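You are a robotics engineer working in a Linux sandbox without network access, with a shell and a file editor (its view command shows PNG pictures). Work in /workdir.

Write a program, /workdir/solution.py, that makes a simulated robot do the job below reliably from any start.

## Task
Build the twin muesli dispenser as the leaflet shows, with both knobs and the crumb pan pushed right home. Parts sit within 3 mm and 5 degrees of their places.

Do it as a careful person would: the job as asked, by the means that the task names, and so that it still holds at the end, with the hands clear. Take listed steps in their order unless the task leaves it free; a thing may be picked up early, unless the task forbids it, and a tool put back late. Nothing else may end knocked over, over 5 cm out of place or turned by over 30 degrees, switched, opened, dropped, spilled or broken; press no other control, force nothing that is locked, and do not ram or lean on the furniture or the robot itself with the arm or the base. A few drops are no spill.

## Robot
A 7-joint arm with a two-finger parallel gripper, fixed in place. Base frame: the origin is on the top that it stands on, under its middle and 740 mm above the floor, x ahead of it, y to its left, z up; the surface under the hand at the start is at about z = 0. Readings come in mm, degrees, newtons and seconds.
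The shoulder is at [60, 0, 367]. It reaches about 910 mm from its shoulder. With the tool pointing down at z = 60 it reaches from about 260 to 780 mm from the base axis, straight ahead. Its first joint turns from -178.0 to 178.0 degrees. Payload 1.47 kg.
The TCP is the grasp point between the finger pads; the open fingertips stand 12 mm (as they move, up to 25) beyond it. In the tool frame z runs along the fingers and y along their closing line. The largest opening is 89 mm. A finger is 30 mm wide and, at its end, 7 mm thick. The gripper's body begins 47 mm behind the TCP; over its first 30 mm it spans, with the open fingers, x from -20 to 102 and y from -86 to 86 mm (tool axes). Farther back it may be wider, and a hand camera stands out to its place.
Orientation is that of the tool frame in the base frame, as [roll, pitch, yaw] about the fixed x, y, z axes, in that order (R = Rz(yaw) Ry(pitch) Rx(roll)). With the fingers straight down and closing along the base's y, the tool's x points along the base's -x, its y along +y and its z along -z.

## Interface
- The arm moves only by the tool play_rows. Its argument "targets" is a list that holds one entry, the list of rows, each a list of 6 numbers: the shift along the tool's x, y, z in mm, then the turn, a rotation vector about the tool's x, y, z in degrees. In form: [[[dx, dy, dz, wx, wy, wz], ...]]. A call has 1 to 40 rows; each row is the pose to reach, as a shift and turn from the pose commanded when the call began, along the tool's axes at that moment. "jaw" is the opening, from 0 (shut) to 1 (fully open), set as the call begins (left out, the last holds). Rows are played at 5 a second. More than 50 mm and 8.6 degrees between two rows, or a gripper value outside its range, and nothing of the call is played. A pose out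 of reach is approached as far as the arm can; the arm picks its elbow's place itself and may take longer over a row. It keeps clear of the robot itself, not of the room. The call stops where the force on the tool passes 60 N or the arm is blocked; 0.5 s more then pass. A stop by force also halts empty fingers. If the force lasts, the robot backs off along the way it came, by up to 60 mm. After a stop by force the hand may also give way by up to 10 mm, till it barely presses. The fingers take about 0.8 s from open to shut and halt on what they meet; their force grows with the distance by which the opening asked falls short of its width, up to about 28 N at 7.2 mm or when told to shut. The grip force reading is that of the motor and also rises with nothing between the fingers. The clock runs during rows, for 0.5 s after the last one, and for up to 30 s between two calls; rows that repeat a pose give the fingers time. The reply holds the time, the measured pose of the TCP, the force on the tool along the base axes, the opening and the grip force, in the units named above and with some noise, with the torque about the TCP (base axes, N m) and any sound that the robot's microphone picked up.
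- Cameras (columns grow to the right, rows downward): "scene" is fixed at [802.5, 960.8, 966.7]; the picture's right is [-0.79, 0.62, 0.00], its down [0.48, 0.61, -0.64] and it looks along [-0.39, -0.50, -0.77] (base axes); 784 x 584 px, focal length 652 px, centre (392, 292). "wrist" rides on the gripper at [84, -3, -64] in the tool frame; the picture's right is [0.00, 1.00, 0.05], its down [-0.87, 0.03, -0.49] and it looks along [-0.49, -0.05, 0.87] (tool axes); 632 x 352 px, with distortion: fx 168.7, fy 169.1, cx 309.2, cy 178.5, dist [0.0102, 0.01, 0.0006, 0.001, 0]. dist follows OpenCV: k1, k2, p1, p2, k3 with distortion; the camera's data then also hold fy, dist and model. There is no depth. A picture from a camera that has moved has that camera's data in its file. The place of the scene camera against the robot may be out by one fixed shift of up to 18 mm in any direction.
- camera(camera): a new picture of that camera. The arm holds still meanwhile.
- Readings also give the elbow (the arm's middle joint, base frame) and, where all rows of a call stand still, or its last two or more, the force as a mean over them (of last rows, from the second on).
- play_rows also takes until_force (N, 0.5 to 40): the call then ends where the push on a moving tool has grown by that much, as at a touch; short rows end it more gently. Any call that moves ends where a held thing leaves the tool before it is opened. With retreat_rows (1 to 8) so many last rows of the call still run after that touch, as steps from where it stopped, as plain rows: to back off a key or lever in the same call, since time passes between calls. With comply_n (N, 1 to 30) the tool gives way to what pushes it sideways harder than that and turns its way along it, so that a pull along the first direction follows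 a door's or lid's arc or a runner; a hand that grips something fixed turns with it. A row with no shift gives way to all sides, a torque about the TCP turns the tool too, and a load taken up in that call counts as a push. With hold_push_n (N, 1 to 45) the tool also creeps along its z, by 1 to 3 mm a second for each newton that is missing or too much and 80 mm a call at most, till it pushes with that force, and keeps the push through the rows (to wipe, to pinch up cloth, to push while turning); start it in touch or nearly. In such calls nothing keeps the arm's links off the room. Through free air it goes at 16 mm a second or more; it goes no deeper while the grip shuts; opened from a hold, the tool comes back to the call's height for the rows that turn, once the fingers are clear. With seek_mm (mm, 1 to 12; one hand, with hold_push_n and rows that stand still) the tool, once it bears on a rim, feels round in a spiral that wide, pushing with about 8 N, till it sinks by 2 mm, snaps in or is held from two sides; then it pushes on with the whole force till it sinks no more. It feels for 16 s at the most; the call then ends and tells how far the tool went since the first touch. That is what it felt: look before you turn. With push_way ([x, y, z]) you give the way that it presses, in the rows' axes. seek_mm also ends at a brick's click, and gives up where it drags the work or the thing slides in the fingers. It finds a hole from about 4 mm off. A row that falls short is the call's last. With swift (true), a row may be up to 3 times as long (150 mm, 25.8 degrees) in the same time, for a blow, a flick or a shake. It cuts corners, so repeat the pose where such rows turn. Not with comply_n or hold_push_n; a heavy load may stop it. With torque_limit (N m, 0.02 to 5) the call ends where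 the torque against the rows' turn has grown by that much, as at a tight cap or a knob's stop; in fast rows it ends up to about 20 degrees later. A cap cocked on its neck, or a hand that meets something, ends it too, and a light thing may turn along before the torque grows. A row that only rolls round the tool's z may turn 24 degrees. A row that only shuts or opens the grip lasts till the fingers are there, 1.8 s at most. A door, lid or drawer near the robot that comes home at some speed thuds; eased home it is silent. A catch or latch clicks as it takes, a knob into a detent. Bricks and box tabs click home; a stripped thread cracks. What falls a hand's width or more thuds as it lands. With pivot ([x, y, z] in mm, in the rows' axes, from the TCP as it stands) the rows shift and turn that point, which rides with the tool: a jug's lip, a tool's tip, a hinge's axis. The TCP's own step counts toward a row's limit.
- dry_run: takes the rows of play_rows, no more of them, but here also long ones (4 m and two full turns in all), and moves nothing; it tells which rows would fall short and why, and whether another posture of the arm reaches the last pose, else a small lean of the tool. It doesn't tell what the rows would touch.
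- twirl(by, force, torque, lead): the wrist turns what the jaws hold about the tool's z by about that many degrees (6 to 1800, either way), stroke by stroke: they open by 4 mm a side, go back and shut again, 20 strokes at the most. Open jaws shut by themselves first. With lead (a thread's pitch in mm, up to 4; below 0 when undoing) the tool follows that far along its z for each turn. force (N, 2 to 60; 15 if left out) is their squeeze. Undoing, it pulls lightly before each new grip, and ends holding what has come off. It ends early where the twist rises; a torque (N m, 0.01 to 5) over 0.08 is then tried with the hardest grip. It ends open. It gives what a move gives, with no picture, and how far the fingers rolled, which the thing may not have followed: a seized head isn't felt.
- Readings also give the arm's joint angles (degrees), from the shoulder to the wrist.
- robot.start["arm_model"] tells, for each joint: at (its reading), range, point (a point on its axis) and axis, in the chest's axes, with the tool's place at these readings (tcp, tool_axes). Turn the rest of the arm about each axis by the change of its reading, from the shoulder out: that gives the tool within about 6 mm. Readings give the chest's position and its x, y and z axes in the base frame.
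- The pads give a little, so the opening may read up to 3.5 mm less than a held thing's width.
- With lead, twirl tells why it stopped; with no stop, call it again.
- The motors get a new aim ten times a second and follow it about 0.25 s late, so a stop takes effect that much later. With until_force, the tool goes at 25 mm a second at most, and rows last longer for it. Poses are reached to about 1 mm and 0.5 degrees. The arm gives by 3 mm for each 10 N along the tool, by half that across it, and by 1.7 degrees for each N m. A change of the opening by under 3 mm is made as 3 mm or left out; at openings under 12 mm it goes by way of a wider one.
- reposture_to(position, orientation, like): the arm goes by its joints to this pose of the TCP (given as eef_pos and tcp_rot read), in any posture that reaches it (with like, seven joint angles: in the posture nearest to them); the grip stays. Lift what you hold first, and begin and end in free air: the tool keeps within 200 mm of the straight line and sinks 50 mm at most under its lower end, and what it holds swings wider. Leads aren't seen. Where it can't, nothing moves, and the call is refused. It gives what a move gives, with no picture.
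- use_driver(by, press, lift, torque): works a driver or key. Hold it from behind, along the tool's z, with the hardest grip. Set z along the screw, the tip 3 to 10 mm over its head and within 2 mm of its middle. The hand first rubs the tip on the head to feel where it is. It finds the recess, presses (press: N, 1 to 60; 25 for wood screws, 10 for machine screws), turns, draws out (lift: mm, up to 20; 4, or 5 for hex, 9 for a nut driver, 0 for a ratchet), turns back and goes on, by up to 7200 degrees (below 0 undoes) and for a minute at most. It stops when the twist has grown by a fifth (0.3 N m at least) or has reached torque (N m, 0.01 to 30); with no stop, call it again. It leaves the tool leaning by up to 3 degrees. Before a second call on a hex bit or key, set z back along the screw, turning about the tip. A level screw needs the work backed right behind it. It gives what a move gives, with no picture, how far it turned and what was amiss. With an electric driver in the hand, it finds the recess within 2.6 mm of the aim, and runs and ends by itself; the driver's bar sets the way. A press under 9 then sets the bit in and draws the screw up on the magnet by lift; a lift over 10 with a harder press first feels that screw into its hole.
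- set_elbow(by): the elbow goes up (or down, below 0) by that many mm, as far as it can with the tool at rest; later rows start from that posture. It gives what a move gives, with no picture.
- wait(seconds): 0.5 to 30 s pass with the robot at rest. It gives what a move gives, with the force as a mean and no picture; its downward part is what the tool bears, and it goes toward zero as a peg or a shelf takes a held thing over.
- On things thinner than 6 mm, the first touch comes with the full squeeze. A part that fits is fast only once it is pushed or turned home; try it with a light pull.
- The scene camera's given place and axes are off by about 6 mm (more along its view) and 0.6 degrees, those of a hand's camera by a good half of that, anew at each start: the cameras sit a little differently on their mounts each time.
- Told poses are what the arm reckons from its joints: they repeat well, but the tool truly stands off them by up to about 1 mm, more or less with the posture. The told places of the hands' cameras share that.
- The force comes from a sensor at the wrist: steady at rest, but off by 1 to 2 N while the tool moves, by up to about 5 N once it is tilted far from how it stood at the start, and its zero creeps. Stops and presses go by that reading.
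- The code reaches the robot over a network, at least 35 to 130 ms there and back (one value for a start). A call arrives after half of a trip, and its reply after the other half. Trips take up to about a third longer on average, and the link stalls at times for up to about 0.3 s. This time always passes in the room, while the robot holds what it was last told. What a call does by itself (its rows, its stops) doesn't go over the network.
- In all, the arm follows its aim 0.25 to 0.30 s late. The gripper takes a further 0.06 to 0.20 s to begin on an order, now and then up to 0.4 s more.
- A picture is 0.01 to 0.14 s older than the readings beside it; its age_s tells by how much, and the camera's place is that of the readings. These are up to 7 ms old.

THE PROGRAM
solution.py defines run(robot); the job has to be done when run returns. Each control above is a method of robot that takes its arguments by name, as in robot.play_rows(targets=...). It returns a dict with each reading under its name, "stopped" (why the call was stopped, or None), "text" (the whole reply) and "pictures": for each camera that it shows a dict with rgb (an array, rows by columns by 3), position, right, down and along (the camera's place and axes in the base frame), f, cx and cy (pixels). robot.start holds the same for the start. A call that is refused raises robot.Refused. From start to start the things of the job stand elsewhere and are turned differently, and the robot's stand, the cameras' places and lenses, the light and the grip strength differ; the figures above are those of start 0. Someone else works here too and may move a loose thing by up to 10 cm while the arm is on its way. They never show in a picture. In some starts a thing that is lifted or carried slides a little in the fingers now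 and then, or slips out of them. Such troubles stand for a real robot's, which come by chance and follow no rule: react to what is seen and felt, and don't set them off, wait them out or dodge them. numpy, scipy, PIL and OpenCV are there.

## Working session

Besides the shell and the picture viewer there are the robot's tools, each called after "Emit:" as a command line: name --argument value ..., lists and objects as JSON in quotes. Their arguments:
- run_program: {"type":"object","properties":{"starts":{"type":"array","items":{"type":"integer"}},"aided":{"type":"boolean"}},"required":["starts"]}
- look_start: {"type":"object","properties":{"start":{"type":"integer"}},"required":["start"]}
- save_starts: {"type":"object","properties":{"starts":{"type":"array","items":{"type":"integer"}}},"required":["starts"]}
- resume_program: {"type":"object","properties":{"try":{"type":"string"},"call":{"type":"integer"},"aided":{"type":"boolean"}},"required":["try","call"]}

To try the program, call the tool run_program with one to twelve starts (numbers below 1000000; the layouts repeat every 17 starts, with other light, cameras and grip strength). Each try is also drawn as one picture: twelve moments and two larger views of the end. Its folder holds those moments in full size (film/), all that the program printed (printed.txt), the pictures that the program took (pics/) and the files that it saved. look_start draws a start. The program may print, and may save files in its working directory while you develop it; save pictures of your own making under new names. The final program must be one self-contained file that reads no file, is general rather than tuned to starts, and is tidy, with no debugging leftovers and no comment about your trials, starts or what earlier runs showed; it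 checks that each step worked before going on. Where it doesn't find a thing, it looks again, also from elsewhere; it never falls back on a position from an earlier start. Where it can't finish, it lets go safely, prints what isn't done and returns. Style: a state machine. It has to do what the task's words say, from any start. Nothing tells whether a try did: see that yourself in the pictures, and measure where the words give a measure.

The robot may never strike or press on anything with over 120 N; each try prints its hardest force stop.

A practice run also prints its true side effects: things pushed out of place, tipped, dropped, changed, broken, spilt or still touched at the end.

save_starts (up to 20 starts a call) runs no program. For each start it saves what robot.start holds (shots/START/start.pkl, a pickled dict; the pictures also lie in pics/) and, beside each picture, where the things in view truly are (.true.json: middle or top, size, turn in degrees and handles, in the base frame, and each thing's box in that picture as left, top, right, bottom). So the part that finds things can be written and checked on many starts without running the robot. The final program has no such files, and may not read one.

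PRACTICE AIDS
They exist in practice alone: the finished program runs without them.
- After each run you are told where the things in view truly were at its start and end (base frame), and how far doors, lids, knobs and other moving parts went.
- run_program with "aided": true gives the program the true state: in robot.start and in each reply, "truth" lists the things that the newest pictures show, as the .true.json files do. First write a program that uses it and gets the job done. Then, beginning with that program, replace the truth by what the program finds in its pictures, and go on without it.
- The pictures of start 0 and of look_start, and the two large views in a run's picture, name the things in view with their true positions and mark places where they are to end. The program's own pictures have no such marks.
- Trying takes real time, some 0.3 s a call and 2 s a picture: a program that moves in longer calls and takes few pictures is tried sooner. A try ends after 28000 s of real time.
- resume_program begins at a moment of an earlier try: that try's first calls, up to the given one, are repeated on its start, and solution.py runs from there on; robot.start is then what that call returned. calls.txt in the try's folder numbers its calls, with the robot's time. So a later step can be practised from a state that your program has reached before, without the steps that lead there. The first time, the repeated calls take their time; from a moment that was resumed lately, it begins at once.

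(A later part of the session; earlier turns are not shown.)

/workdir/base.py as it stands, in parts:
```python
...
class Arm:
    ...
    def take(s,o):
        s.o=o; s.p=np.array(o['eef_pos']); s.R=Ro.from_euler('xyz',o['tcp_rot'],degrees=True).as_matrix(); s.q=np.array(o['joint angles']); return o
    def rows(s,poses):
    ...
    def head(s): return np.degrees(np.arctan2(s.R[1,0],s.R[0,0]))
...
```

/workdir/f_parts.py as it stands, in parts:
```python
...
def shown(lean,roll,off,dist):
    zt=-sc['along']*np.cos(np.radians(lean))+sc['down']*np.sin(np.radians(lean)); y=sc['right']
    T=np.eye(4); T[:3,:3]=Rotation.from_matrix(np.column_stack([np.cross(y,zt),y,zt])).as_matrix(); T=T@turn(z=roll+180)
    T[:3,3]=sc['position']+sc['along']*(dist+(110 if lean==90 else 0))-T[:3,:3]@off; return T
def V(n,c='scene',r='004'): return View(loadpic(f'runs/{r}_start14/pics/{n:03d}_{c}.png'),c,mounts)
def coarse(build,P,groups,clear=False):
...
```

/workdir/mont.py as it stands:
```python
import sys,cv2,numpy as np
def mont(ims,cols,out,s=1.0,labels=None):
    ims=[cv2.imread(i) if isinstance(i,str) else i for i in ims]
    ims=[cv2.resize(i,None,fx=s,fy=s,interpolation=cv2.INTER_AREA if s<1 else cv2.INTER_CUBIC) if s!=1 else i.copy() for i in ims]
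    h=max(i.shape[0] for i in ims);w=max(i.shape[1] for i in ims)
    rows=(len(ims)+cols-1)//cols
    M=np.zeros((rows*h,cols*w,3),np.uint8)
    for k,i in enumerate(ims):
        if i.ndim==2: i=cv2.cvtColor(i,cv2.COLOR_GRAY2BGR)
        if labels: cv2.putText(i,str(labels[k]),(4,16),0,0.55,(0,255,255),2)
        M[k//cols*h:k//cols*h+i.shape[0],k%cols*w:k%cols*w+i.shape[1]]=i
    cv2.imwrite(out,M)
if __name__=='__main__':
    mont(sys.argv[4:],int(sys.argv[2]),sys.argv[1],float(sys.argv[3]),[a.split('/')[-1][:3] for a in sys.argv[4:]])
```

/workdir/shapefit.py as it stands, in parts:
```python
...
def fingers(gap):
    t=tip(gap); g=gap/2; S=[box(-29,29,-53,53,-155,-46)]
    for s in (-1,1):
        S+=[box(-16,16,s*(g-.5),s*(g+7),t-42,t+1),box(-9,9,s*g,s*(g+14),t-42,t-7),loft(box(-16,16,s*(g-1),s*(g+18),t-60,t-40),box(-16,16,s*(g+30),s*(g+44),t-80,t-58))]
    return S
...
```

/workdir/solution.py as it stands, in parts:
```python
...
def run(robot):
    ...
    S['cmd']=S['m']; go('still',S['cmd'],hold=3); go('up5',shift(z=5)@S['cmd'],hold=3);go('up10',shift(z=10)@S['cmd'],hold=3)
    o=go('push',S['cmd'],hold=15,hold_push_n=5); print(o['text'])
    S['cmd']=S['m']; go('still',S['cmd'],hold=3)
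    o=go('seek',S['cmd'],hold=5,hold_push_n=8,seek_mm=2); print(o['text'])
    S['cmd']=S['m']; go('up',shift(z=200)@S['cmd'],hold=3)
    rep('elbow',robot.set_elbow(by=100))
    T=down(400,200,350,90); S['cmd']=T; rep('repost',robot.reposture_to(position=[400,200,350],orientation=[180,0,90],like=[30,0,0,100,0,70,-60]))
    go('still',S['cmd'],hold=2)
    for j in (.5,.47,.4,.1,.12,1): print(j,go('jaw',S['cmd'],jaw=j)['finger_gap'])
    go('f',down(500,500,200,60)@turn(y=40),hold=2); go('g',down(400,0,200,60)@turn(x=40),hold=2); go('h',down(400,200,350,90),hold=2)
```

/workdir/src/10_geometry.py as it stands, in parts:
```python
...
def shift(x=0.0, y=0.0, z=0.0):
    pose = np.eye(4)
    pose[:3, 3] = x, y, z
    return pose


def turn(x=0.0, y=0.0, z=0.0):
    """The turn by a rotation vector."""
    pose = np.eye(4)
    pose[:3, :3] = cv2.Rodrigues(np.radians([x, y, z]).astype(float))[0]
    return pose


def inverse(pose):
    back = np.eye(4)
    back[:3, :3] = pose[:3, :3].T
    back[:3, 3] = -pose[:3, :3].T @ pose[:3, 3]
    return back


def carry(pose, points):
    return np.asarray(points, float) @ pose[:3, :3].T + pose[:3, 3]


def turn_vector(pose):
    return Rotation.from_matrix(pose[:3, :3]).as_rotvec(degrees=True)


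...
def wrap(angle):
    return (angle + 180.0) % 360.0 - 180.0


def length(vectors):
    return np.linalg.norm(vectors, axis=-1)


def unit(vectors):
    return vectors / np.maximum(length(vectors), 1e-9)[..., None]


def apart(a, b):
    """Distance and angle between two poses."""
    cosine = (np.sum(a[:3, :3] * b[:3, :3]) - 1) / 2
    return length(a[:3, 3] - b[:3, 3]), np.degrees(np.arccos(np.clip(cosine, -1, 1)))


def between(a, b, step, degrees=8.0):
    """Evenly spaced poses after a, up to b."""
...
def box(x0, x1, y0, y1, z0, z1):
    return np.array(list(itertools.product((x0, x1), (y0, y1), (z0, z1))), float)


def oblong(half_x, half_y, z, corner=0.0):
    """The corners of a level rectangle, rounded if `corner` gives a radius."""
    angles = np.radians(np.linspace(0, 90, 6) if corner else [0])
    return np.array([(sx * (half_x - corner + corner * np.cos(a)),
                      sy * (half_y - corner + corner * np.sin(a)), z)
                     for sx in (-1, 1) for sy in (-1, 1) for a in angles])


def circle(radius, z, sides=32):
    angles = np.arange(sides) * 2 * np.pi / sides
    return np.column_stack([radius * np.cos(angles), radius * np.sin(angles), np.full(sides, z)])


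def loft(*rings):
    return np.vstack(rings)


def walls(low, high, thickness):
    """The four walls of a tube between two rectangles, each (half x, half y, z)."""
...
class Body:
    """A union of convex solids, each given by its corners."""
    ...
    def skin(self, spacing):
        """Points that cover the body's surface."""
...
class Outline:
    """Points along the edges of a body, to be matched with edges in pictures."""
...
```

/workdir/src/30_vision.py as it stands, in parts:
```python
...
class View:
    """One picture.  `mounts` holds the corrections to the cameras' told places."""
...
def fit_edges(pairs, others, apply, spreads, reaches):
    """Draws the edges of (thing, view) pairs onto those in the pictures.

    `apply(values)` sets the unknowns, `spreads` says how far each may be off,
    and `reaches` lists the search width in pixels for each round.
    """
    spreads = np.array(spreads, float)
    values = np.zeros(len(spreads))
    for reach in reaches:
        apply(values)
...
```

View /workdir/v/m0.png

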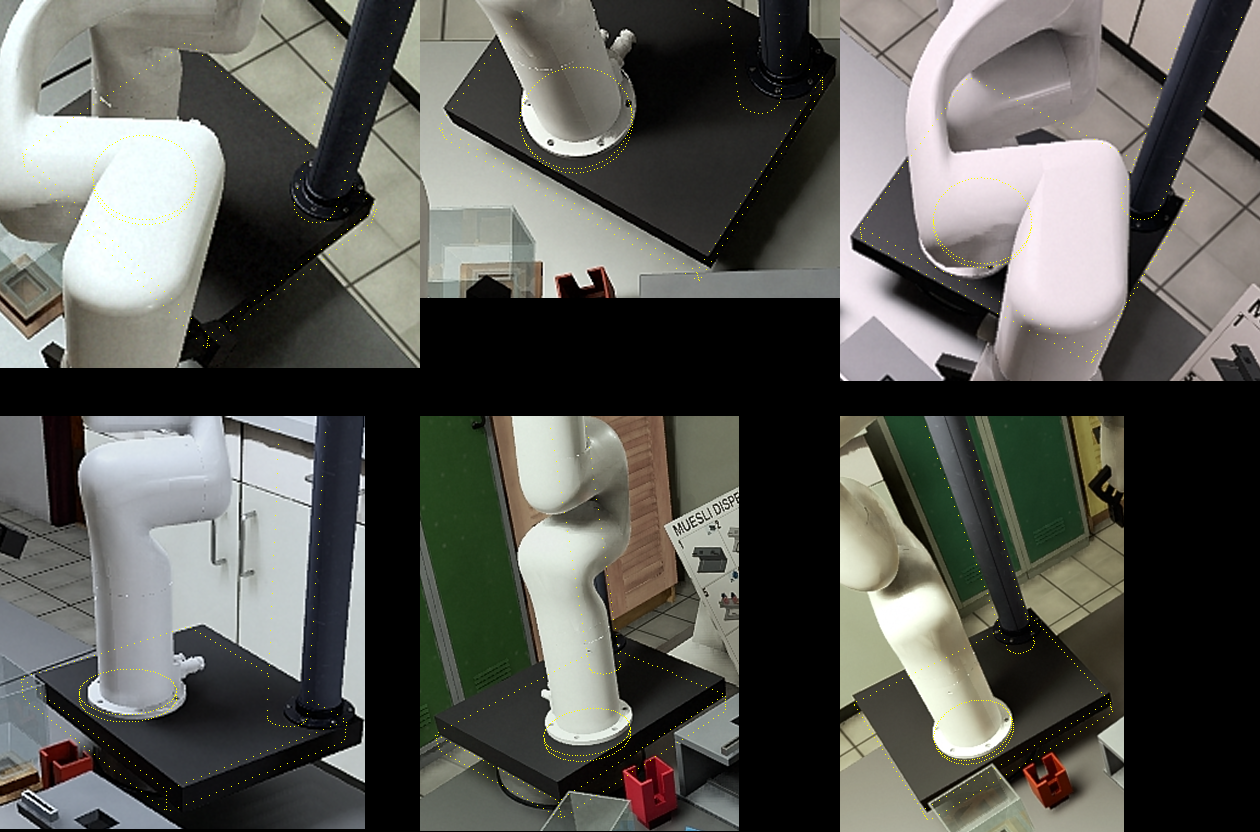

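```bash
cd /workdir && cat > src/00_head.py <<'EOF'
"""Builds the twin muesli dispenser.

The parts are found by fitting edge models to the pictures of both cameras.
Grasps and paths are planned against those models, every part is fed into its
seat by feel, and each step is checked before the next.  The job itself is the
state machine `Job` at the end of this file.

Units: mm, degrees, newtons.  Poses are 4x4 matrices in the base frame.
"""
import functools
import itertools
from collections import Counter, namedtuple

import cv2
import numpy as np
from scipy.spatial import ConvexHull, cKDTree
from scipy.spatial.transform import Rotation
EOF
cat > src/20_parts.py <<'EOF'
# --------------------------------------------------------------------------
# The things on the table, at nominal size
# --------------------------------------------------------------------------

# A way to hold a part.  `frame` is the place between the pads (y: the closing
# line, z: along the fingers), about whose y the tool may lean.  `bites` are
# the lengths by which the fingertips may pass that place, the best first.
Grip = namedtuple("Grip", "frame width bites cost")

SAME, HALF_TURN, DOWN = np.eye(4), turn(z=180), turn(x=180)


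class Shape:
    """One kind of thing.

    `twins` are the turns that leave it looking the same, `rests` the ways in
    which it can lie (the usual one first), and `hue` names its colour.
    """

    def __init__(self, solids, spacing, twins=(SAME,), rests=(SAME,), grips=(), hue=None):
        self.body = Body(solids)
        self.twins, self.grips, self.hue, self.clear = twins, grips, hue, hue == "glass"
        self.rests = [shift(z=-carry(rest, self.body.corners)[:, 2].min())
                      @ shift(*-carry(rest, self.body.middle)[:2]) @ rest for rest in rests]
        self.outline = Outline(self.body, spacing)
        self.coarse = Outline(self.body, max(2.5 * spacing, self.body.radius / 7))
        self.skin = self.body.skin(max(4.0, 1.4 * spacing))


def stand_shape():
    solids = [box(-160, 160, -85, 85, 0, 8.5), box(-160, 160, 60, 70.5, 8.5, 111.6),
              box(-160, 160, -36, -8, 111.6, 125), box(-160, 160, 26, 70.5, 111.6, 125),
              box(-48, 48, -8, 26, 111.6, 125)]
    for side in (-1, 1):
        solids += [box(side * 88, side * 160, -8, 26, 111.6, 125),
                   box(side * 106.7, side * 112.7, -85, 58, 8.5, 16.5)]
        solids += [wall + (side * 128.2, -25, 0)
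                   for wall in walls((28.7, 5.6, 125), (28.7, 5.6, 137), 3)]
    return Shape(solids, 4)


def pan_shape():
    rim = loft(*[oblong(105 - inset, 55 - inset, z, 8 - inset) for z in (0, 16) for inset in (0, 2)])
    solids = [loft(oblong(105, 55, 0, 8), oblong(105, 55, 2, 8)), box(-25, 25, -55, -51, 2, 36)]
    for side in (-1, 1):
        solids += [box(-97, 97, side * 53, side * 55, 0, 16), box(side * 103, side * 105, -47, 47, 0, 16)]
        solids += [rim[(rim[:, 0] * side > 0) & (rim[:, 1] * end > 0)] for end in (-1, 1)]
    return Shape(solids, 3, grips=[Grip(shift(0, -53, 27) @ DOWN, 4, (10, 4), 0)])


def tag_shape(hue):
    solids = [loft(oblong(24, 1.2, 0), oblong(25, 2, 2), oblong(25, 2, 45))]
    grips = [Grip(shift(z=36) @ DOWN, 4, (13, 7), 0), Grip(shift(z=35) @ turn(z=90) @ DOWN, 50, (6,), 25)]
    grips += [Grip(shift(0, y, 38) @ turn(z=90) @ DOWN, 50, (3, 2, 1), 40) for y in (-11, 11)]
    return Shape(solids, 1.5, (SAME, HALF_TURN), (SAME, turn(x=90)), grips, hue)


def chute_shape():
    solids = [loft(oblong(17.4, 14.4, 0), oblong(19.4, 16.4, 3), oblong(19.4, 16.4, 24)),
              box(-28, 28, -23, 23, 24, 27)]
    for side in (-1, 1):
        solids += [box(side * 25, side * 28, -23, 23, 24, 94), box(-28, 28, side * 20, side * 23, 24, 45.5)]
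        solids += [box(end * 8.6, end * 28, side * 20, side * 23, 45.5, 94) for end in (-1, 1)]
    grips = [Grip(shift(z=76) @ turn(z=90) @ DOWN, 56, (16, 8), 0), Grip(shift(z=76) @ DOWN, 46, (16, 8), 3)]
    return Shape(solids, 2, (SAME, HALF_TURN), (SAME, turn(x=90), turn(y=90), DOWN), grips, "red")


def wheel_shape():
    """Its axle lies along y."""
    solids = [carry(turn(x=90), loft(circle(8, -28), circle(8, 28)))]
    solids += [carry(turn(y=angle), box(-22.5, 22.5, -18.5, 18.5, -1.5, 1.5)) for angle in (0, 60, 120)]
    twins = [turn(y=angle) @ end for angle in range(0, 360, 60) for end in (SAME, HALF_TURN)]
    grips = [Grip(DOWN, 56, (11, 8), 0), Grip(turn(x=90), 40.5, (11, 5), 20)]
    return Shape(solids, 2, twins, (SAME, turn(x=90)), grips, "blue")


def knob_shape():
    """Its shaft points along y, from the outer face of its head."""
    shaft = carry(turn(z=30), loft(circle(4.6, 24, 6), circle(4.6, 67, 6), circle(2.7, 72, 6)))
    solids = [loft(circle(9, 0), circle(9, 0.8)), loft(circle(15.5, 0.8), circle(15.5, 24)), shaft]
    grips = [Grip(shift(y=7) @ turn(y=roll) @ turn(z=90) @ DOWN, 31.5, (9, 5), abs(roll) / 10)
             for roll in (0, -15, 15, 30)]
    return Shape([carry(turn(x=-90), solid) for solid in solids], 1.5,
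                 [turn(y=angle) for angle in range(0, 360, 60)], (SAME, turn(x=-14), turn(x=90)), grips)


def hopper_shape():
    solids = [loft(oblong(22.4, 17.4, 0), oblong(24.4, 19.4, 3), oblong(24.4, 19.4, 14)),
              box(-28, 28, -23, 23, 14, 17), loft(oblong(24.5, 19.6, 17), oblong(55, 42.5, 48.5))]
    solids += walls((55, 42.5, 48.5), (55, 42.5, 149), 3)
    grips = [Grip(shift(x, 41, 134) @ DOWN, 3, (15, 6), abs(x) / 3) for x in (0, -20, 20)]
    grips += [Grip(shift(53.5, y, 134) @ turn(z=90) @ DOWN, 3, (15, 6), 4 + abs(y) / 3) for y in (0, -12, 12)]
    return Shape(solids, 2.5, (SAME, HALF_TURN), (SAME, turn(x=90), turn(y=90)), grips, "glass")


def lid_shape():
    solids = [loft(oblong(49.3, 36.8, 0), oblong(51.3, 38.8, 2), oblong(51.3, 38.8, 8)),
              box(-57, 57, -44.5, 44.5, 8, 11),
              loft(circle(6, 11), circle(6, 22)), loft(circle(11, 22), circle(11, 33))]
    grips = [Grip(shift(z=27.5) @ turn(z=angle) @ DOWN, 22, (11, 5), 0) for angle in range(0, 180, 15)]
    return Shape(solids, 2, (SAME, HALF_TURN), grips=grips)


def rest_shape():
    solids = [box(-56.5, 56.5, -40, 40, 0, 6), box(-53.2, -25.2, 19.2, 28.4, 6, 17),
              box(-53.2, -44.2, 19.2, 28.4, 17, 23), box(-34.2, -25.2, 19.2, 28.4, 17, 23)]
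    solids += [wall + (25.7, -20.3, 0) for wall in walls((28.6, 5.6, 6), (28.6, 5.6, 18), 3)]
    return Shape(solids, 3, hue="wood")


def holder_shape():
    solids = [box(-50, 50, -40, 40, 0, 5.5)] + walls((35.5, 30.8, 5.5), (35.5, 30.8, 23), 10.3)
    return Shape(solids, 3, (SAME, HALF_TURN), (SAME, DOWN), hue="wood")


SHAPES = {
    "stand": stand_shape(), "pan": pan_shape(),
    "muesli tag": tag_shape("green"), "granola tag": tag_shape("orange"),
    "chute": chute_shape(), "wheel": wheel_shape(), "knob": knob_shape(),
    "hopper": hopper_shape(), "lid": lid_shape(), "rest": rest_shape(), "holder": holder_shape(),
    "leaflet": Shape([loft(oblong(221.5, 101.5, 0), oblong(221.5, 1.5, 280))], 8, (SAME, HALF_TURN)),
}

# The leaflet's steps: each part with its seat on the stand (x: to the right as
# seen from the front, y: to the back), the way in, and the length of the fit.
Step = namedtuple("Step", "label part seat way depth")
SIDES = (("left", -1), ("right", 1))
STEPS = [
    Step("crumb pan", "pan", shift(0, 5, 8.5), (0, 1, 0), 0),
    Step("muesli tag", "muesli tag", shift(-128.2, -25, 125), (0, 0, -1), 12),
    Step("granola tag", "granola tag", shift(128.2, -25, 125), (0, 0, -1), 12),
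    *[Step(f"{side} chute", "chute", shift(68 * x, 9, 101), (0, 0, -1), 24) for side, x in SIDES],
    *[Step(f"{side} wheel", "wheel", shift(68 * x, 9, 154.5), (0, 0, -1), 60) for side, x in SIDES],
    *[Step(f"{side} knob", "knob", shift(68 * x, -43, 154.5), (0, 1, 0), 48) for side, x in SIDES],
    *[Step(f"{side} hopper", "hopper", shift(68 * x, 9, 181), (0, 0, -1), 14) for side, x in SIDES],
    *[Step(f"{side} lid", "lid", shift(68 * x, 9, 322), (0, 0, -1), 8) for side, x in SIDES],
]


class Thing:
    """A shape at a place and a size."""

    def __init__(self, name, pose, size=1.0, body=None):
        self.name, self.pose, self.size = name, pose, size
        self.shape = SHAPES.get(name)
        self.body = body or self.shape.body

    def at(self, pose):
        return Thing(self.name, pose, self.size, self.body)

    def world(self, points):
        return carry(self.pose, np.asarray(points, float) * self.size)

    def local(self, points):
        return carry(inverse(self.pose), points) / self.size

    def frame(self, nominal):
        """Where a pose that is given on the nominal shape lies."""
        return self.pose @ shift(*nominal[:3, 3] * (self.size - 1)) @ nominal

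    @property
    def middle(self):
        return self.world(self.body.middle)

    @property
    def foot(self):
        return self.world(self.body.corners)[:, 2].min()

    def hides(self, points, eye):
        """Which of the points it hides from the eye."""
        rays, middle = unit(points - eye), self.middle - eye
        near = length(middle - (rays @ middle)[:, None] * rays) < self.body.radius * self.size
        if near.any():
            near[near] = self.body.hides(self.local(points[near]), self.local(eye))
        return near
EOF
cat > src/25_robot.py <<'EOF'
# --------------------------------------------------------------------------
# The robot's own shape and kinematics
# --------------------------------------------------------------------------

WIDEST = 88.8


def fingertip(gap):
    """How far the fingertips stand beyond the TCP at this opening."""
    return np.sqrt(55**2 - (gap / 2 - 8.95) ** 2) - 30.04


def finger_solids(gap):
    tip, half, solids = fingertip(gap), gap / 2, []
    for side in (-1, 1):
        for half_x, start, end, inner, outer in ((16, 41, 0, 0.9, 6.9), (8, 48, 8, 6.9, 13.9)):
            plate = loft(*[oblong(half_x, (start - end) / 2, side * (half + y), 4) for y in (inner, outer)])
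            solids.append(plate[:, [0, 2, 1]] + (0, 0, tip - (start + end) / 2))
    return solids


@functools.lru_cache(maxsize=None)
def hand_body(gap, lens=None):
    """The gripper, with room to spare except on the fingers; with `lens`, its camera too."""
    tip, half, solids = fingertip(gap), gap / 2, finger_solids(gap)
    out, back = np.interp(gap, (0, 44, 89), (54, 75, 88)), np.interp(gap, (0, 44, 89), (-41, -52, -72))
    links = [(13, -76), (half + 3, tip - 42), (half + 17, tip - 39), (half + 35, tip - 57),
             (out, back + 7), (out, back - 12), (44, -100)]
    solids += [np.array([(x, side * y, z) for y, z in links for x in (-16.5, 16.5)]) for side in (-1, 1)]
    solids += [loft(oblong(28, 42, -46), oblong(39, 54, -95), oblong(39, 54, -155)),
               loft(circle(44, -155, 8), oblong(20, 56, -160), oblong(20, 56, -185), circle(46, -290, 8))]
    if lens:
        solids += [box(-12, 31, -18, 18, -42, 8) + lens,
                   loft(box(-5, 15, -10, 10, -42, -20) + lens, box(30, 42, -10, 10, -135, -110))]
    return Body(solids)


def rod(a, b, radius):
    ball = unit(np.array([p for p in itertools.product((-1.0, 0, 1), repeat=3) if any(p)])) * radius
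    return loft(ball + a, ball + b)


PEDESTAL = Thing("pedestal", SAME, body=Body(
    [box(-140, 147, -134, 213, 65, 101), loft(circle(34, 100, 8), circle(34, 900, 8)) + (-100, 170, 0)]))


class Chain:
    """The arm's kinematics.  Its methods take any number of postures at once."""

    def __init__(self, start, tool):
        model, chest = start["arm_model"], np.eye(4)
        chest[:3, :3], chest[:3, 3] = np.transpose(start["chest axes"]), start["chest position"]
        self.zero, self.tool = np.array(model["at"]), tool
        self.low, self.high = np.transpose(model["range"]) + [[5], [-5]]
        self.points = carry(chest, model["point"])
        self.axes = unit(np.array(model["axis"]) @ chest[:3, :3].T)
        self.crossers = np.array([np.cross(np.eye(3), axis) for axis in self.axes])
        self.shoulder = self.points[0]

    def place(self, joints):
        """The tool's pose, and a point on each joint's axis with that axis."""
        angles = np.radians(joints - self.zero)[..., None, None]
        links = np.tile(np.eye(4), joints.shape + (1, 1))
        links[..., :3, :3] += (np.sin(angles) * self.crossers
                               + (1 - np.cos(angles)) * (self.crossers @ self.crossers))
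        links[..., :3, 3] = self.points - (links[..., :3, :3] @ self.points[..., None])[..., 0]
        for k in range(1, 7):
            links[..., k, :, :] = links[..., k - 1, :, :] @ links[..., k, :, :]
        points = (links[..., :3, :3] @ self.points[..., None])[..., 0] + links[..., :3, 3]
        return links[..., 6, :, :] @ self.tool, points, (links[..., :3, :3] @ self.axes[..., None])[..., 0]

    def solve(self, pose, joints, rounds=25):
        """The postures next to `joints` that reach the pose, and which of them do."""
        for _ in range(rounds):
            tool, points, axes = self.place(joints)
            twist = Rotation.from_matrix(pose[:3, :3] @ tool[..., :3, :3].swapaxes(-1, -2)).as_rotvec()
            error = np.concatenate([(pose[:3, 3] - tool[..., :3, 3]) / 300, twist], -1)
            reached = length(error) < 2e-3
            if reached.all():
                break
            slopes = np.concatenate([np.cross(axes, tool[..., None, :3, 3] - points) / 300, axes], -1)
            step = slopes @ np.linalg.solve(slopes.swapaxes(-1, -2) @ slopes + 1e-3 * np.eye(6),
                                            error[..., None])
            step = np.degrees(step[..., 0])
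            joints = joints + step / np.maximum(1, np.abs(step).max(-1, keepdims=True) / 25)
            joints[..., 6] = wrap(joints[..., 6])
            joints[..., :6] = np.clip(joints[..., :6], self.low[:6], self.high[:6])
        return joints, reached & (joints[..., 6] > self.low[6]) & (joints[..., 6] < self.high[6])

    def postures(self, pose):
        """The postures that reach a pose, the easiest first."""
        wrist = carry(pose, (0, 0, -247)) - self.shoulder
        if length(wrist) > 725:
            return []
        bearing = self.bearing(carry(pose, (0, 0, -120)))
        roll = wrap(bearing + 90 - np.degrees(np.arctan2(-pose[1, 1], -pose[0, 1])))
        seeds = [(bearing + swivel, 0, -swivel, 120, flip, bend, wrap(roll + flip))
                 for swivel in (0, -50, 50) for flip, bend in ((0, 60), (-100, 20), (100, 20))]
        joints, reached = self.solve(pose, np.array(seeds, float))
        return sorted(joints[reached], key=self.strain)

    def follow(self, poses, joints):
        """The postures along a path, as far as the arm can follow it smoothly."""
        postures = []
        for pose in poses:
            after, reached = self.solve(pose, joints, 8)
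            if not reached or np.abs(after - joints).max() > 20:
                break
            joints = after
            postures.append(joints)
        return postures

    def strain(self, joints):
        """How awkward a posture is: twisted, or close to the end of a joint."""
        room = np.minimum(joints - self.low, self.high - joints) - (0, 0, 0, 25 * (joints[3] < 90), 0, 0, 0)
        return np.abs(joints) @ (0, 0, 0.12, 0, 0.06, 0, 0.01) + 0.7 * np.maximum(0, 15 - room).sum()

    def bearing(self, point):
        return np.degrees(np.arctan2(*(point - self.shoulder)[1::-1]))

    def around(self, bearing, radius, height):
        """A level frame at this place, its x pointing away from the shoulder."""
        return shift(*self.shoulder[:2]) @ turn(z=bearing) @ shift(radius, 0, height)

    def limbs(self, joints):
        """The upper arm, the elbow, the forearm and the wrist, each as (one end, the other, radius)."""
        tool, points, axes = self.place(joints)
        shoulder, _, upper, elbow, wrist = np.moveaxis(points, -2, 0)[:5]
        forearm = wrist - 330 * axes[..., 4, :]
        return [(shoulder, upper, 60), (elbow, forearm, 70), (forearm, wrist, 62),
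                (wrist, tool[..., :3, 3] - 247 * tool[..., :3, 2], 62)]
EOF
cat > src/40_arm.py <<'EOF'
# --------------------------------------------------------------------------
# Moving the arm
# --------------------------------------------------------------------------

def pose_of(reply):
    pose = shift(*reply["eef_pos"])
    pose[:3, :3] = Rotation.from_euler("xyz", reply["tcp_rot"], degrees=True).as_matrix()
    return pose


class Arm:
    """The robot's controls.  `pose` is where the tool is, `aim` where it was told to be."""

    def __init__(self, robot):
        self.robot = robot
        self.take(robot.start)
        self.aim = self.pose
        self.chain = Chain(robot.start, self.pose)
        lens = carry(inverse(self.pose), robot.start["pictures"]["wrist"]["position"])
        self.lens = tuple(lens.round())
        self.mounts = {"wrist": np.eye(4), "scene": np.eye(4)}

    def take(self, reply):
        """Keeps a call's readings and tells whether it ran to its end."""
        self.pose, self.joints = pose_of(reply), np.array(reply["joint angles"], float)
        self.gap, self.force = reply["finger_gap"], np.array(reply["force"], float)
        self.stopped = reply["stopped"]
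        return not self.stopped

    def rows(self, poses):
        steps = [inverse(self.aim) @ pose for pose in poses]
        return [[step[:3, 3].tolist() + turn_vector(step).tolist() for step in steps]]

    def move(self, target, step=30.0, **options):
        """Goes straight to the target, `step` mm a row.  False if it was stopped on the way."""
        start, poses = self.aim, between(self.aim, target, step) + [target]
        for first in range(0, len(poses), 40):
            if not self.take(self.robot.play_rows(targets=self.rows(poses[first:first + 40]), **options)):
                self.aim = self.pose
                if "on the row's line" in self.stopped:
                    line = [start] + between(start, target, 0.2)
                    self.aim = min(line, key=lambda pose: apart(pose, self.pose)[0])
                return False
            self.aim = poses[first:first + 40][-1]
        return True

    def reaches(self, poses):
        return "would fall short" not in self.robot.dry_run(targets=self.rows(poses))

    def swing(self, pose, joints):
        """Goes by the joints to a pose in a posture.  False if it did not get there."""
        angles = Rotation.from_matrix(pose[:3, :3]).as_euler("xyz", degrees=True)
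        try:
            done = self.take(self.robot.reposture_to(
                position=pose[:3, 3].tolist(), orientation=angles.tolist(), like=joints.tolist()))
        except self.robot.Refused as refusal:
            self.stopped = str(refusal)
            return False
        self.aim = pose if done else self.pose
        return done

    def open_to(self, gap):
        """Sets the opening and waits for the fingers."""
        jaw = float(np.clip(gap / WIDEST, 0, 1))
        self.take(self.robot.play_rows(targets=self.rows([self.aim] * 6), jaw=jaw))

    def look(self, camera):
        """A new picture, with the parts of the robot that may be in its way."""
        parts = [Thing("hand", self.pose, body=hand_body(round(self.gap))), PEDESTAL]
        limbs = [rod(self.chain.shoulder * (1, 1, 0.4), self.chain.shoulder, 65)]
        if camera == "scene":
            parts[0].body = hand_body(round(self.gap), self.lens)
            limbs += [rod(*limb) for limb in self.chain.limbs(self.joints)]
        parts.append(Thing("arm", SAME, body=Body(limbs)))
        return View(self.robot.camera(camera=camera)["pictures"][camera], camera, self.mounts, parts)
EOF
cat > t.py <<'EOF'
import time;t=time.time()
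from dev import *
print('load',time.time()-t)
for n,s in SHAPES.items(): print(n,len(s.outline.points),len(s.coarse.points),len(s.skin),len(s.body.planes),round(s.body.radius))
st=pickle.load(open('shots/0/start.pkl','rb')); c=Chain(st,pose_of(st))
print(c.place(np.array([64.8, 45.1, 7.1, 107.5, -11.0, 28.1, 9.1]))[0])
for T in (shift(229,520,24)@turn(z=70)@DOWN, shift(187,66,90)@turn(z=30)@DOWN, shift(187,66,90)@turn(z=30)@DOWN@turn(y=-30), c.around(40,830,40)@DOWN@turn(y=45),c.around(40,400,400)@turn(z=-90)@DOWN):
    t=time.time(); P=c.postures(T); print(round(time.time()-t,3),len(P)); print(np.array(P)[:3].round())
print(len(hand_body(50,(84,0,-64)).planes),len(hand_body(50,(84,0,-64)).skin(15)))
EOF
python3 t.py
```

```text
load 0.8029112815856934
stand 1240 304 8638 102 194
pan 618 151 2195 96 117
muesli tag 220 110 156 10 34
granola tag 220 110 156 10 34
chute 858 290 2145 64 59
wheel 850 498 701 52 29
knob 890 328 395 82 38
hopper 986 266 6800 46 102
lid 1006 258 2123 84 73
rest 444 172 1347 48 70
holder 464 204 1542 30 65
leaflet 222 86 3539 6 281
[[  0.33   0.94   0.   229.13]
 [  0.94  -0.33  -0.   520.13]
 [ -0.     0.    -1.    23.44]
 [  0.     0.     0.     1.  ]]
0.005 3
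[[ 72.  45.   0. 108.   0.  28.   2.]
 [100.  50. -29. 105.  41.  35. -24.]
 [ 44.  50.  29. 105. -41.  35.  28.]]
0.004 0
[]
0.004 6
[[ 28.  -0.   0. 168.  -1.  42.  -1.]
 [ 23.  -0.   5. 168.  -1.  42.  -1.]
 [ 76.  -0. -47. 168.  -1.  42.  -0.]]
0.004 5
[[ 40.  86.   0.  46.  -0.   3.  -0.]
 [ 30.  90.  19.  40. -51.   9.  30.]
 [ 50.  90. -19.  40.  51.   9. -30.]]
0.004 5
[[ 40. -15.   0. 121.   0.  75.  90.]
 [-16. -24.  47. 120.  18.  77.  74.]
 [ 96. -24. -47. 120. -18.  77. 106.]]
172 710
```

```bash
cd /workdir && cat > build.py <<'EOF'
import glob,sys
s='\n\n'.join(open(f).read() for f in sorted(glob.glob('/workdir/src/*.py'))+sys.argv[1:])
open('/workdir/solution.py','w').write(s); compile(s,'s','exec'); print(len(s.splitlines()),'lines')
EOF
cat > x_survey.py <<'EOF'
import pickle
np.set_printoptions(precision=1,suppress=True,linewidth=200)
def run(robot):
    arm=Arm(robot); c=arm.chain; shots=[]; truth={}
    def shot(cam):
        o=robot.camera(camera=cam); shots.append(dict(cam=cam,pic=o['pictures'][cam],pose=arm.pose,joints=arm.joints,gap=arm.gap,truth=o.get('truth')))
        for t in o.get('truth') or []: truth[t['name']]=t
    def go(b):
        T=c.around(b,440,360)@turn(z=-90)@DOWN; q=c.postures(T)[0]; q0=arm.joints
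        n=int(abs(q[0]-q0[0])//60)+1
        for k in range(1,n+1):
            qq=q0+(q-q0)*k/n; ok=arm.swing(T if k==n else c.place(qq)[0],qq)
            if not ok or abs(arm.joints-qq).max()>1.5: print(ok,arm.stopped,qq,arm.joints-qq)
    sc=robot.start['pictures']['scene']; hit=sc['position']-sc['along']*sc['position'][2]/sc['along'][2]; b0=c.bearing(hit)-10
    arm.move(shift(z=max(0,380-arm.pose[2,3]))@arm.aim)
    for b in (b0-25,b0): go(b); shot('wrist')
    s=truth['dispenser stand']; S=shift(*s['centre'])@turn(z=s['yaw'])
    lo,hi=c.bearing(carry(S,(-520,150,0))),c.bearing(carry(S,(520,150,0)))
    B=[b0+25*k for k in range(1,4) if b0+25*k<hi+5]
    for b in B: go(b); shot('wrist')
    shot('scene')
    for b in [b0-25*k for k in range(2,8) if b0-25*k>lo-15]: go(b); shot('wrist')
    shot('scene'); print(round(b0),round(lo),round(hi),len(shots))
    pickle.dump(dict(start=robot.start,shots=shots),open('survey.pkl','wb'))
EOF
python3 build.py x_survey.py
```

```text
731 lines
```

Emit:
run_program --starts '[4,5]' --aided true

```text
start 4: the program ran to its end; ended at 21 s after 18 calls; force stops 0; side effects: none; picture: runs/010_start4/film.png
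truly, at the start (base frame, mm): crumb pan middle [451.0, 376.0, 10.0], turned 75.0 degrees; muesli tag middle [319.0, -105.0, 20.0], turned -154.0 degrees; chute middle [119.0, 417.0, 38.0], turned 114.0 degrees; paddle wheel middle [217.0, 174.0, 12.0], turned 90.0 degrees; portion knob middle [479.0, 587.0, 14.0], turned -116.0 degrees; hopper middle [400.0, 18.0, 34.0], turned -101.0 degrees; hopper lid middle [460.0, 124.0, 9.0], turned 67.0 degrees; granola tag middle [446.0, 541.0, 20.0], turned -121.0 degrees; chute middle [279.0, 588.0, 38.0], turned 144.0 degrees; paddle wheel middle [365.0, 577.0, 12.0], turned 77.0 degrees; portion knob middle [390.0, -111.0, 14.0], turned -144.0 degrees; hopper middle [185.0, 693.0, 64.0], turned 178.0 degrees; hopper lid middle [490.0, 696.0, 9.0], turned 12.0 degrees; dispenser stand middle [274.0, 382.0, 58.0], turned 84.0 degrees; parts rest middle [461.0, 555.0, 4.0], turned -116.0 degrees
truly, at the end (base frame, mm): crumb pan middle [451.0, 376.0, 10.0], turned 75.0 degrees; muesli tag middle [319.0, -105.0, 20.0], turned -154.0 degrees; chute middle [119.0, 417.0, 38.0], turned 114.0 degrees; paddle wheel middle [217.0, 174.0, 12.0], turned 90.0 degrees; portion knob middle [479.0, 587.0, 14.0], turned -116.0 degrees; hopper middle [400.0, 18.0, 34.0], turned -101.0 degrees; hopper lid middle [460.0, 124.0, 9.0], turned 67.0 degrees; granola tag middle [446.0, 541.0, 20.0], turned -121.0 degrees; chute middle [279.0, 588.0, 38.0], turned 144.0 degrees; paddle wheel middle [365.0, 577.0, 12.0], turned 77.0 degrees; portion knob middle [390.0, -111.0, 14.0], turned -144.0 degrees; hopper middle [185.0, 693.0, 64.0], turned 178.0 degrees; hopper lid middle [490.0, 696.0, 9.0], turned 12.0 degrees; pineapple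 concentrate box middle [63.0, -421.0, 88.0], turned 84.0 degrees; grape concentrate box middle [49.0, -560.0, 88.0], turned 84.0 degrees
True None [ 42.4  -6.8  -0.  119.    0.   67.8  90. ] [-1.8 -0.2  1.6  0.2  0.3 -0.3 -0.2]
True None [ 67.4  -6.8  -0.  119.    0.   67.8  90. ] [-3.3 -0.1  3.2  0.   0.3 -0.  -0.5]
True None [-57.6  -6.8  -0.  119.    0.   67.8  90. ] [ 2.2  0.  -1.9 -0.2 -0.3  0.2  0.4]
True None [-82.6  -6.8  -0.  119.    0.   67.8  90. ] [ 2.5  0.  -2.4 -0.2 -0.2  0.3  0.1]
42 -85 83 9

start 5: the program ran to its end; ended at 23 s after 20 calls; force stops 0; side effects: none; picture: runs/010_start5/film.png
truly, at the start (base frame, mm): crumb pan middle [417.0, -303.0, 17.0], turned 35.0 degrees; muesli tag middle [281.0, -413.0, 28.0], turned 39.0 degrees; chute middle [42.0, -213.0, 46.0], turned -15.0 degrees; paddle wheel middle [114.0, -275.0, 19.0], turned 71.0 degrees; portion knob middle [231.0, -445.0, 21.0], turned 30.0 degrees; hopper middle [-38.0, -331.0, 82.0], turned -154.0 degrees; hopper lid middle [28.0, -509.0, 16.0], turned -13.0 degrees; granola tag middle [650.0, -171.0, 28.0], turned -126.0 degrees; chute middle [313.0, 5.0, 46.0], turned -119.0 degrees; paddle wheel middle [537.0, -108.0, 19.0], turned 42.0 degrees; portion knob middle [602.0, -209.0, 21.0], turned 45.0 degrees; hopper middle [527.0, 93.0, 74.0], turned -67.0 degrees; hopper lid middle [807.0, -18.0, 16.0], turned 38.0 degrees; leaflet middle [466.0, 299.0, 139.0], turned 34.0 degrees; dispenser stand middle [318.0, -154.0, 68.0], turned 34.0 degrees; hopper holder middle [613.0, 12.0, 11.0], turned 64.0 degrees
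truly, at the end (base frame, mm): crumb pan middle [417.0, -303.0, 17.0], turned 35.0 degrees; muesli tag middle [281.0, -413.0, 28.0], turned 39.0 degrees; chute middle [42.0, -213.0, 46.0], turned -15.0 degrees; paddle wheel middle [114.0, -275.0, 19.0], turned 71.0 degrees; portion knob middle [231.0, -445.0, 21.0], turned 30.0 degrees; hopper middle [-38.0, -331.0, 82.0], turned -154.0 degrees; hopper lid middle [28.0, -509.0, 16.0], turned -13.0 degrees; granola tag middle [650.0, -171.0, 28.0], turned -126.0 degrees; chute middle [313.0, 5.0, 46.0], turned -119.0 degrees; paddle wheel middle [537.0, -108.0, 19.0], turned 42.0 degrees; portion knob middle [602.0, -209.0, 21.0], turned 45.0 degrees; hopper middle [527.0, 93.0, 74.0], turned -67.0 degrees; hopper lid middle [807.0, -18.0, 16.0], turned 38.0 degrees; pineapple concentrate box middle [-436.0, -501.0, 94.0], turned 34.0 degrees; hopper holder middle [-38.0, -331.0, 11.0], turned 26.0 degrees
True None [ 33.2 -29.8 -38.1 118.6 -22.5  80.9 -65.5] [-1.8  0.5  1.3  0.4  0.8 -0.6 -0.4]
True None [-68.5  -6.8  -0.  118.9   0.   67.8  90. ] [ 2.9 -0.  -2.8 -0.  -0.3  0.1  0.4]
True None [-43.9  -6.8   0.3 119.    0.1  67.8  89.7] [ 2.2 -0.1 -1.9  0.1 -0.2  0.   0.4]
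True None [-93.5  -6.8  -0.  118.9   0.   67.8  90. ] [ 4.1 -0.1 -3.7  0.2 -0.6 -0.   0.7]
True None [-118.5   -6.8   -0.   118.9    0.    67.8   90. ] [ 2.9 -0.  -2.7  0.1 -0.4  0.1  0.4]
True None [-143.5   -6.8   -0.   118.9    0.    67.8   90. ] [ 5.1 -0.3 -4.9  0.3 -0.5 -0.   0.4]
-43 -129 23 9
```

```bash
cd /workdir && python3 -c "
from dev import *
S=pickle.load(open('runs/010_start4/survey.pkl','rb'))['shots']
mont([s['pic']['rgb'][:,:,::-1] for s in S if s['cam']=='wrist'][:6],2,'v/m0.png')
"
```

```text
(no output)
```

View /workdir/v/m0.png

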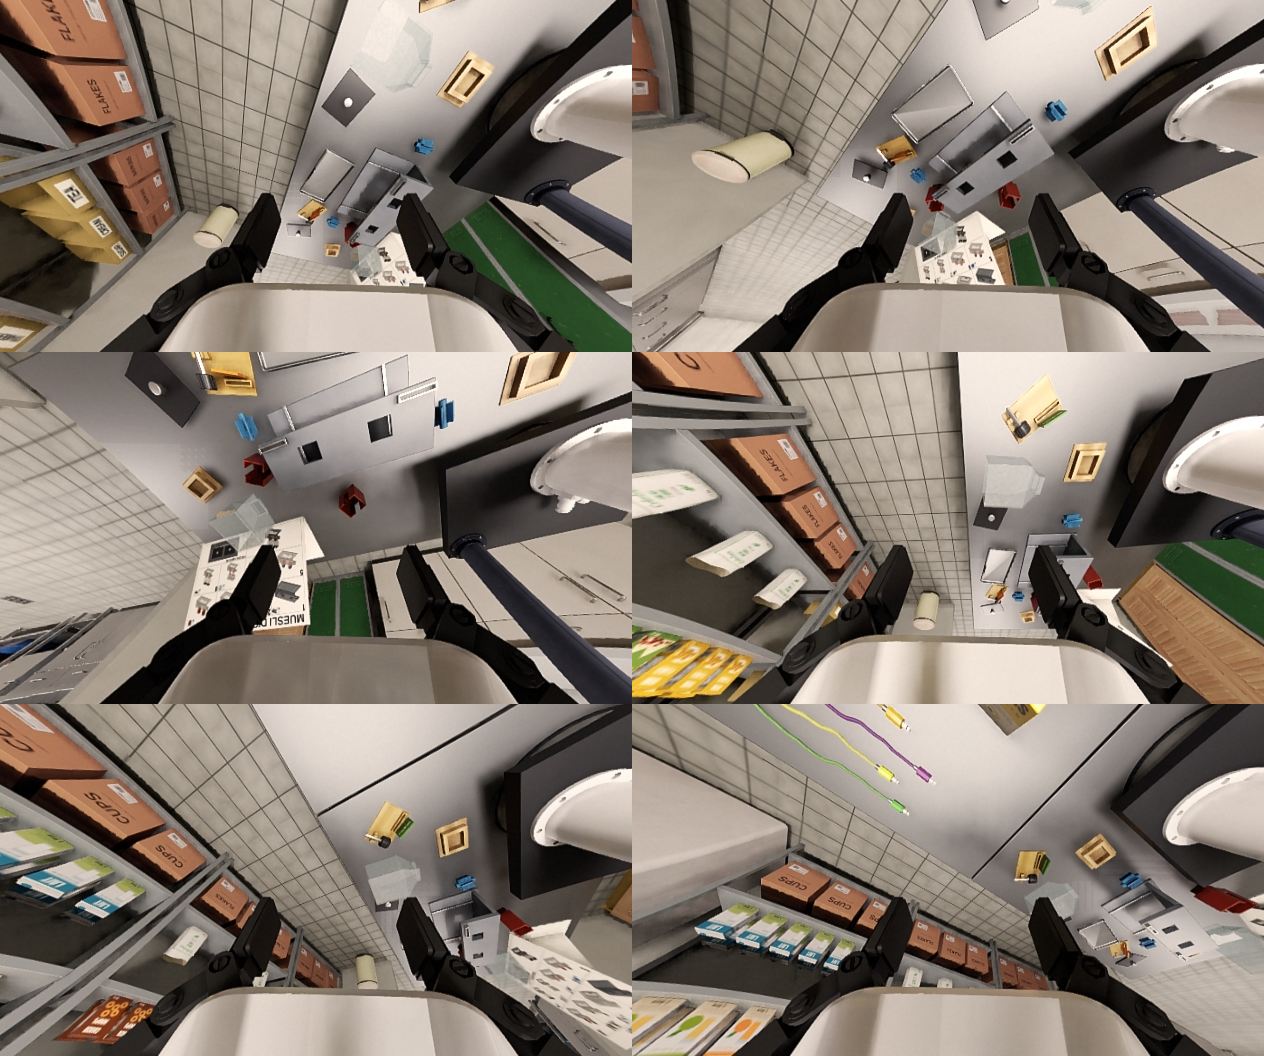

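```bash
cd /workdir && python3 - <<'EOF'
s=open('x_survey.py').read()
a=s.index("    def go(b):"); 
s=s[:a]+'''    def go(p,h):
        b=c.bearing(p); r=np.clip(length((p-c.shoulder)[:2]),300,660)
        T=c.around(b,r,340)@turn(z=h-b)@DOWN; q=c.postures(T)[0]; q0=arm.joints
        n=int(abs(q[0]-q0[0])//60)+1
        for k in range(1,n+1):
            qq=q0+(q-q0)*k/n; ok=arm.swing(T if k==n else c.place(qq)[0],qq)
            if not ok or abs(arm.joints-qq).max()>8: print(ok,arm.stopped,qq,arm.joints-qq)
    sc=robot.start['pictures']['scene']; hit=sc['position']-sc['along']*sc['position'][2]/sc['along'][2]; b0=c.bearing(hit); r0=length((hit-c.shoulder)[:2])
    arm.move(shift(z=max(0,360-arm.pose[2,3]))@arm.aim)
    for b in (b0-15,b0+10): go(c.around(b,r0+20,0)[:3,3],b); shot('wrist')
    s=truth['dispenser stand']; S=shift(*s['centre'])@turn(z=s['yaw'])
    for k,(x,y) in enumerate([(100,130),(400,-60),(200,-130),(-20,-130),(-230,-130),(-430,-80)]):
        go(carry(S,(x,y,0)),s['yaw']-90); shot('wrist')
        if k in (0,5): shot('scene')
    pickle.dump(dict(start=robot.start,shots=shots),open('survey.pkl','wb'))
'''
open('x_survey.py','w').write(s)
EOF
python3 build.py x_survey.py
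```

```text
729 lines
```

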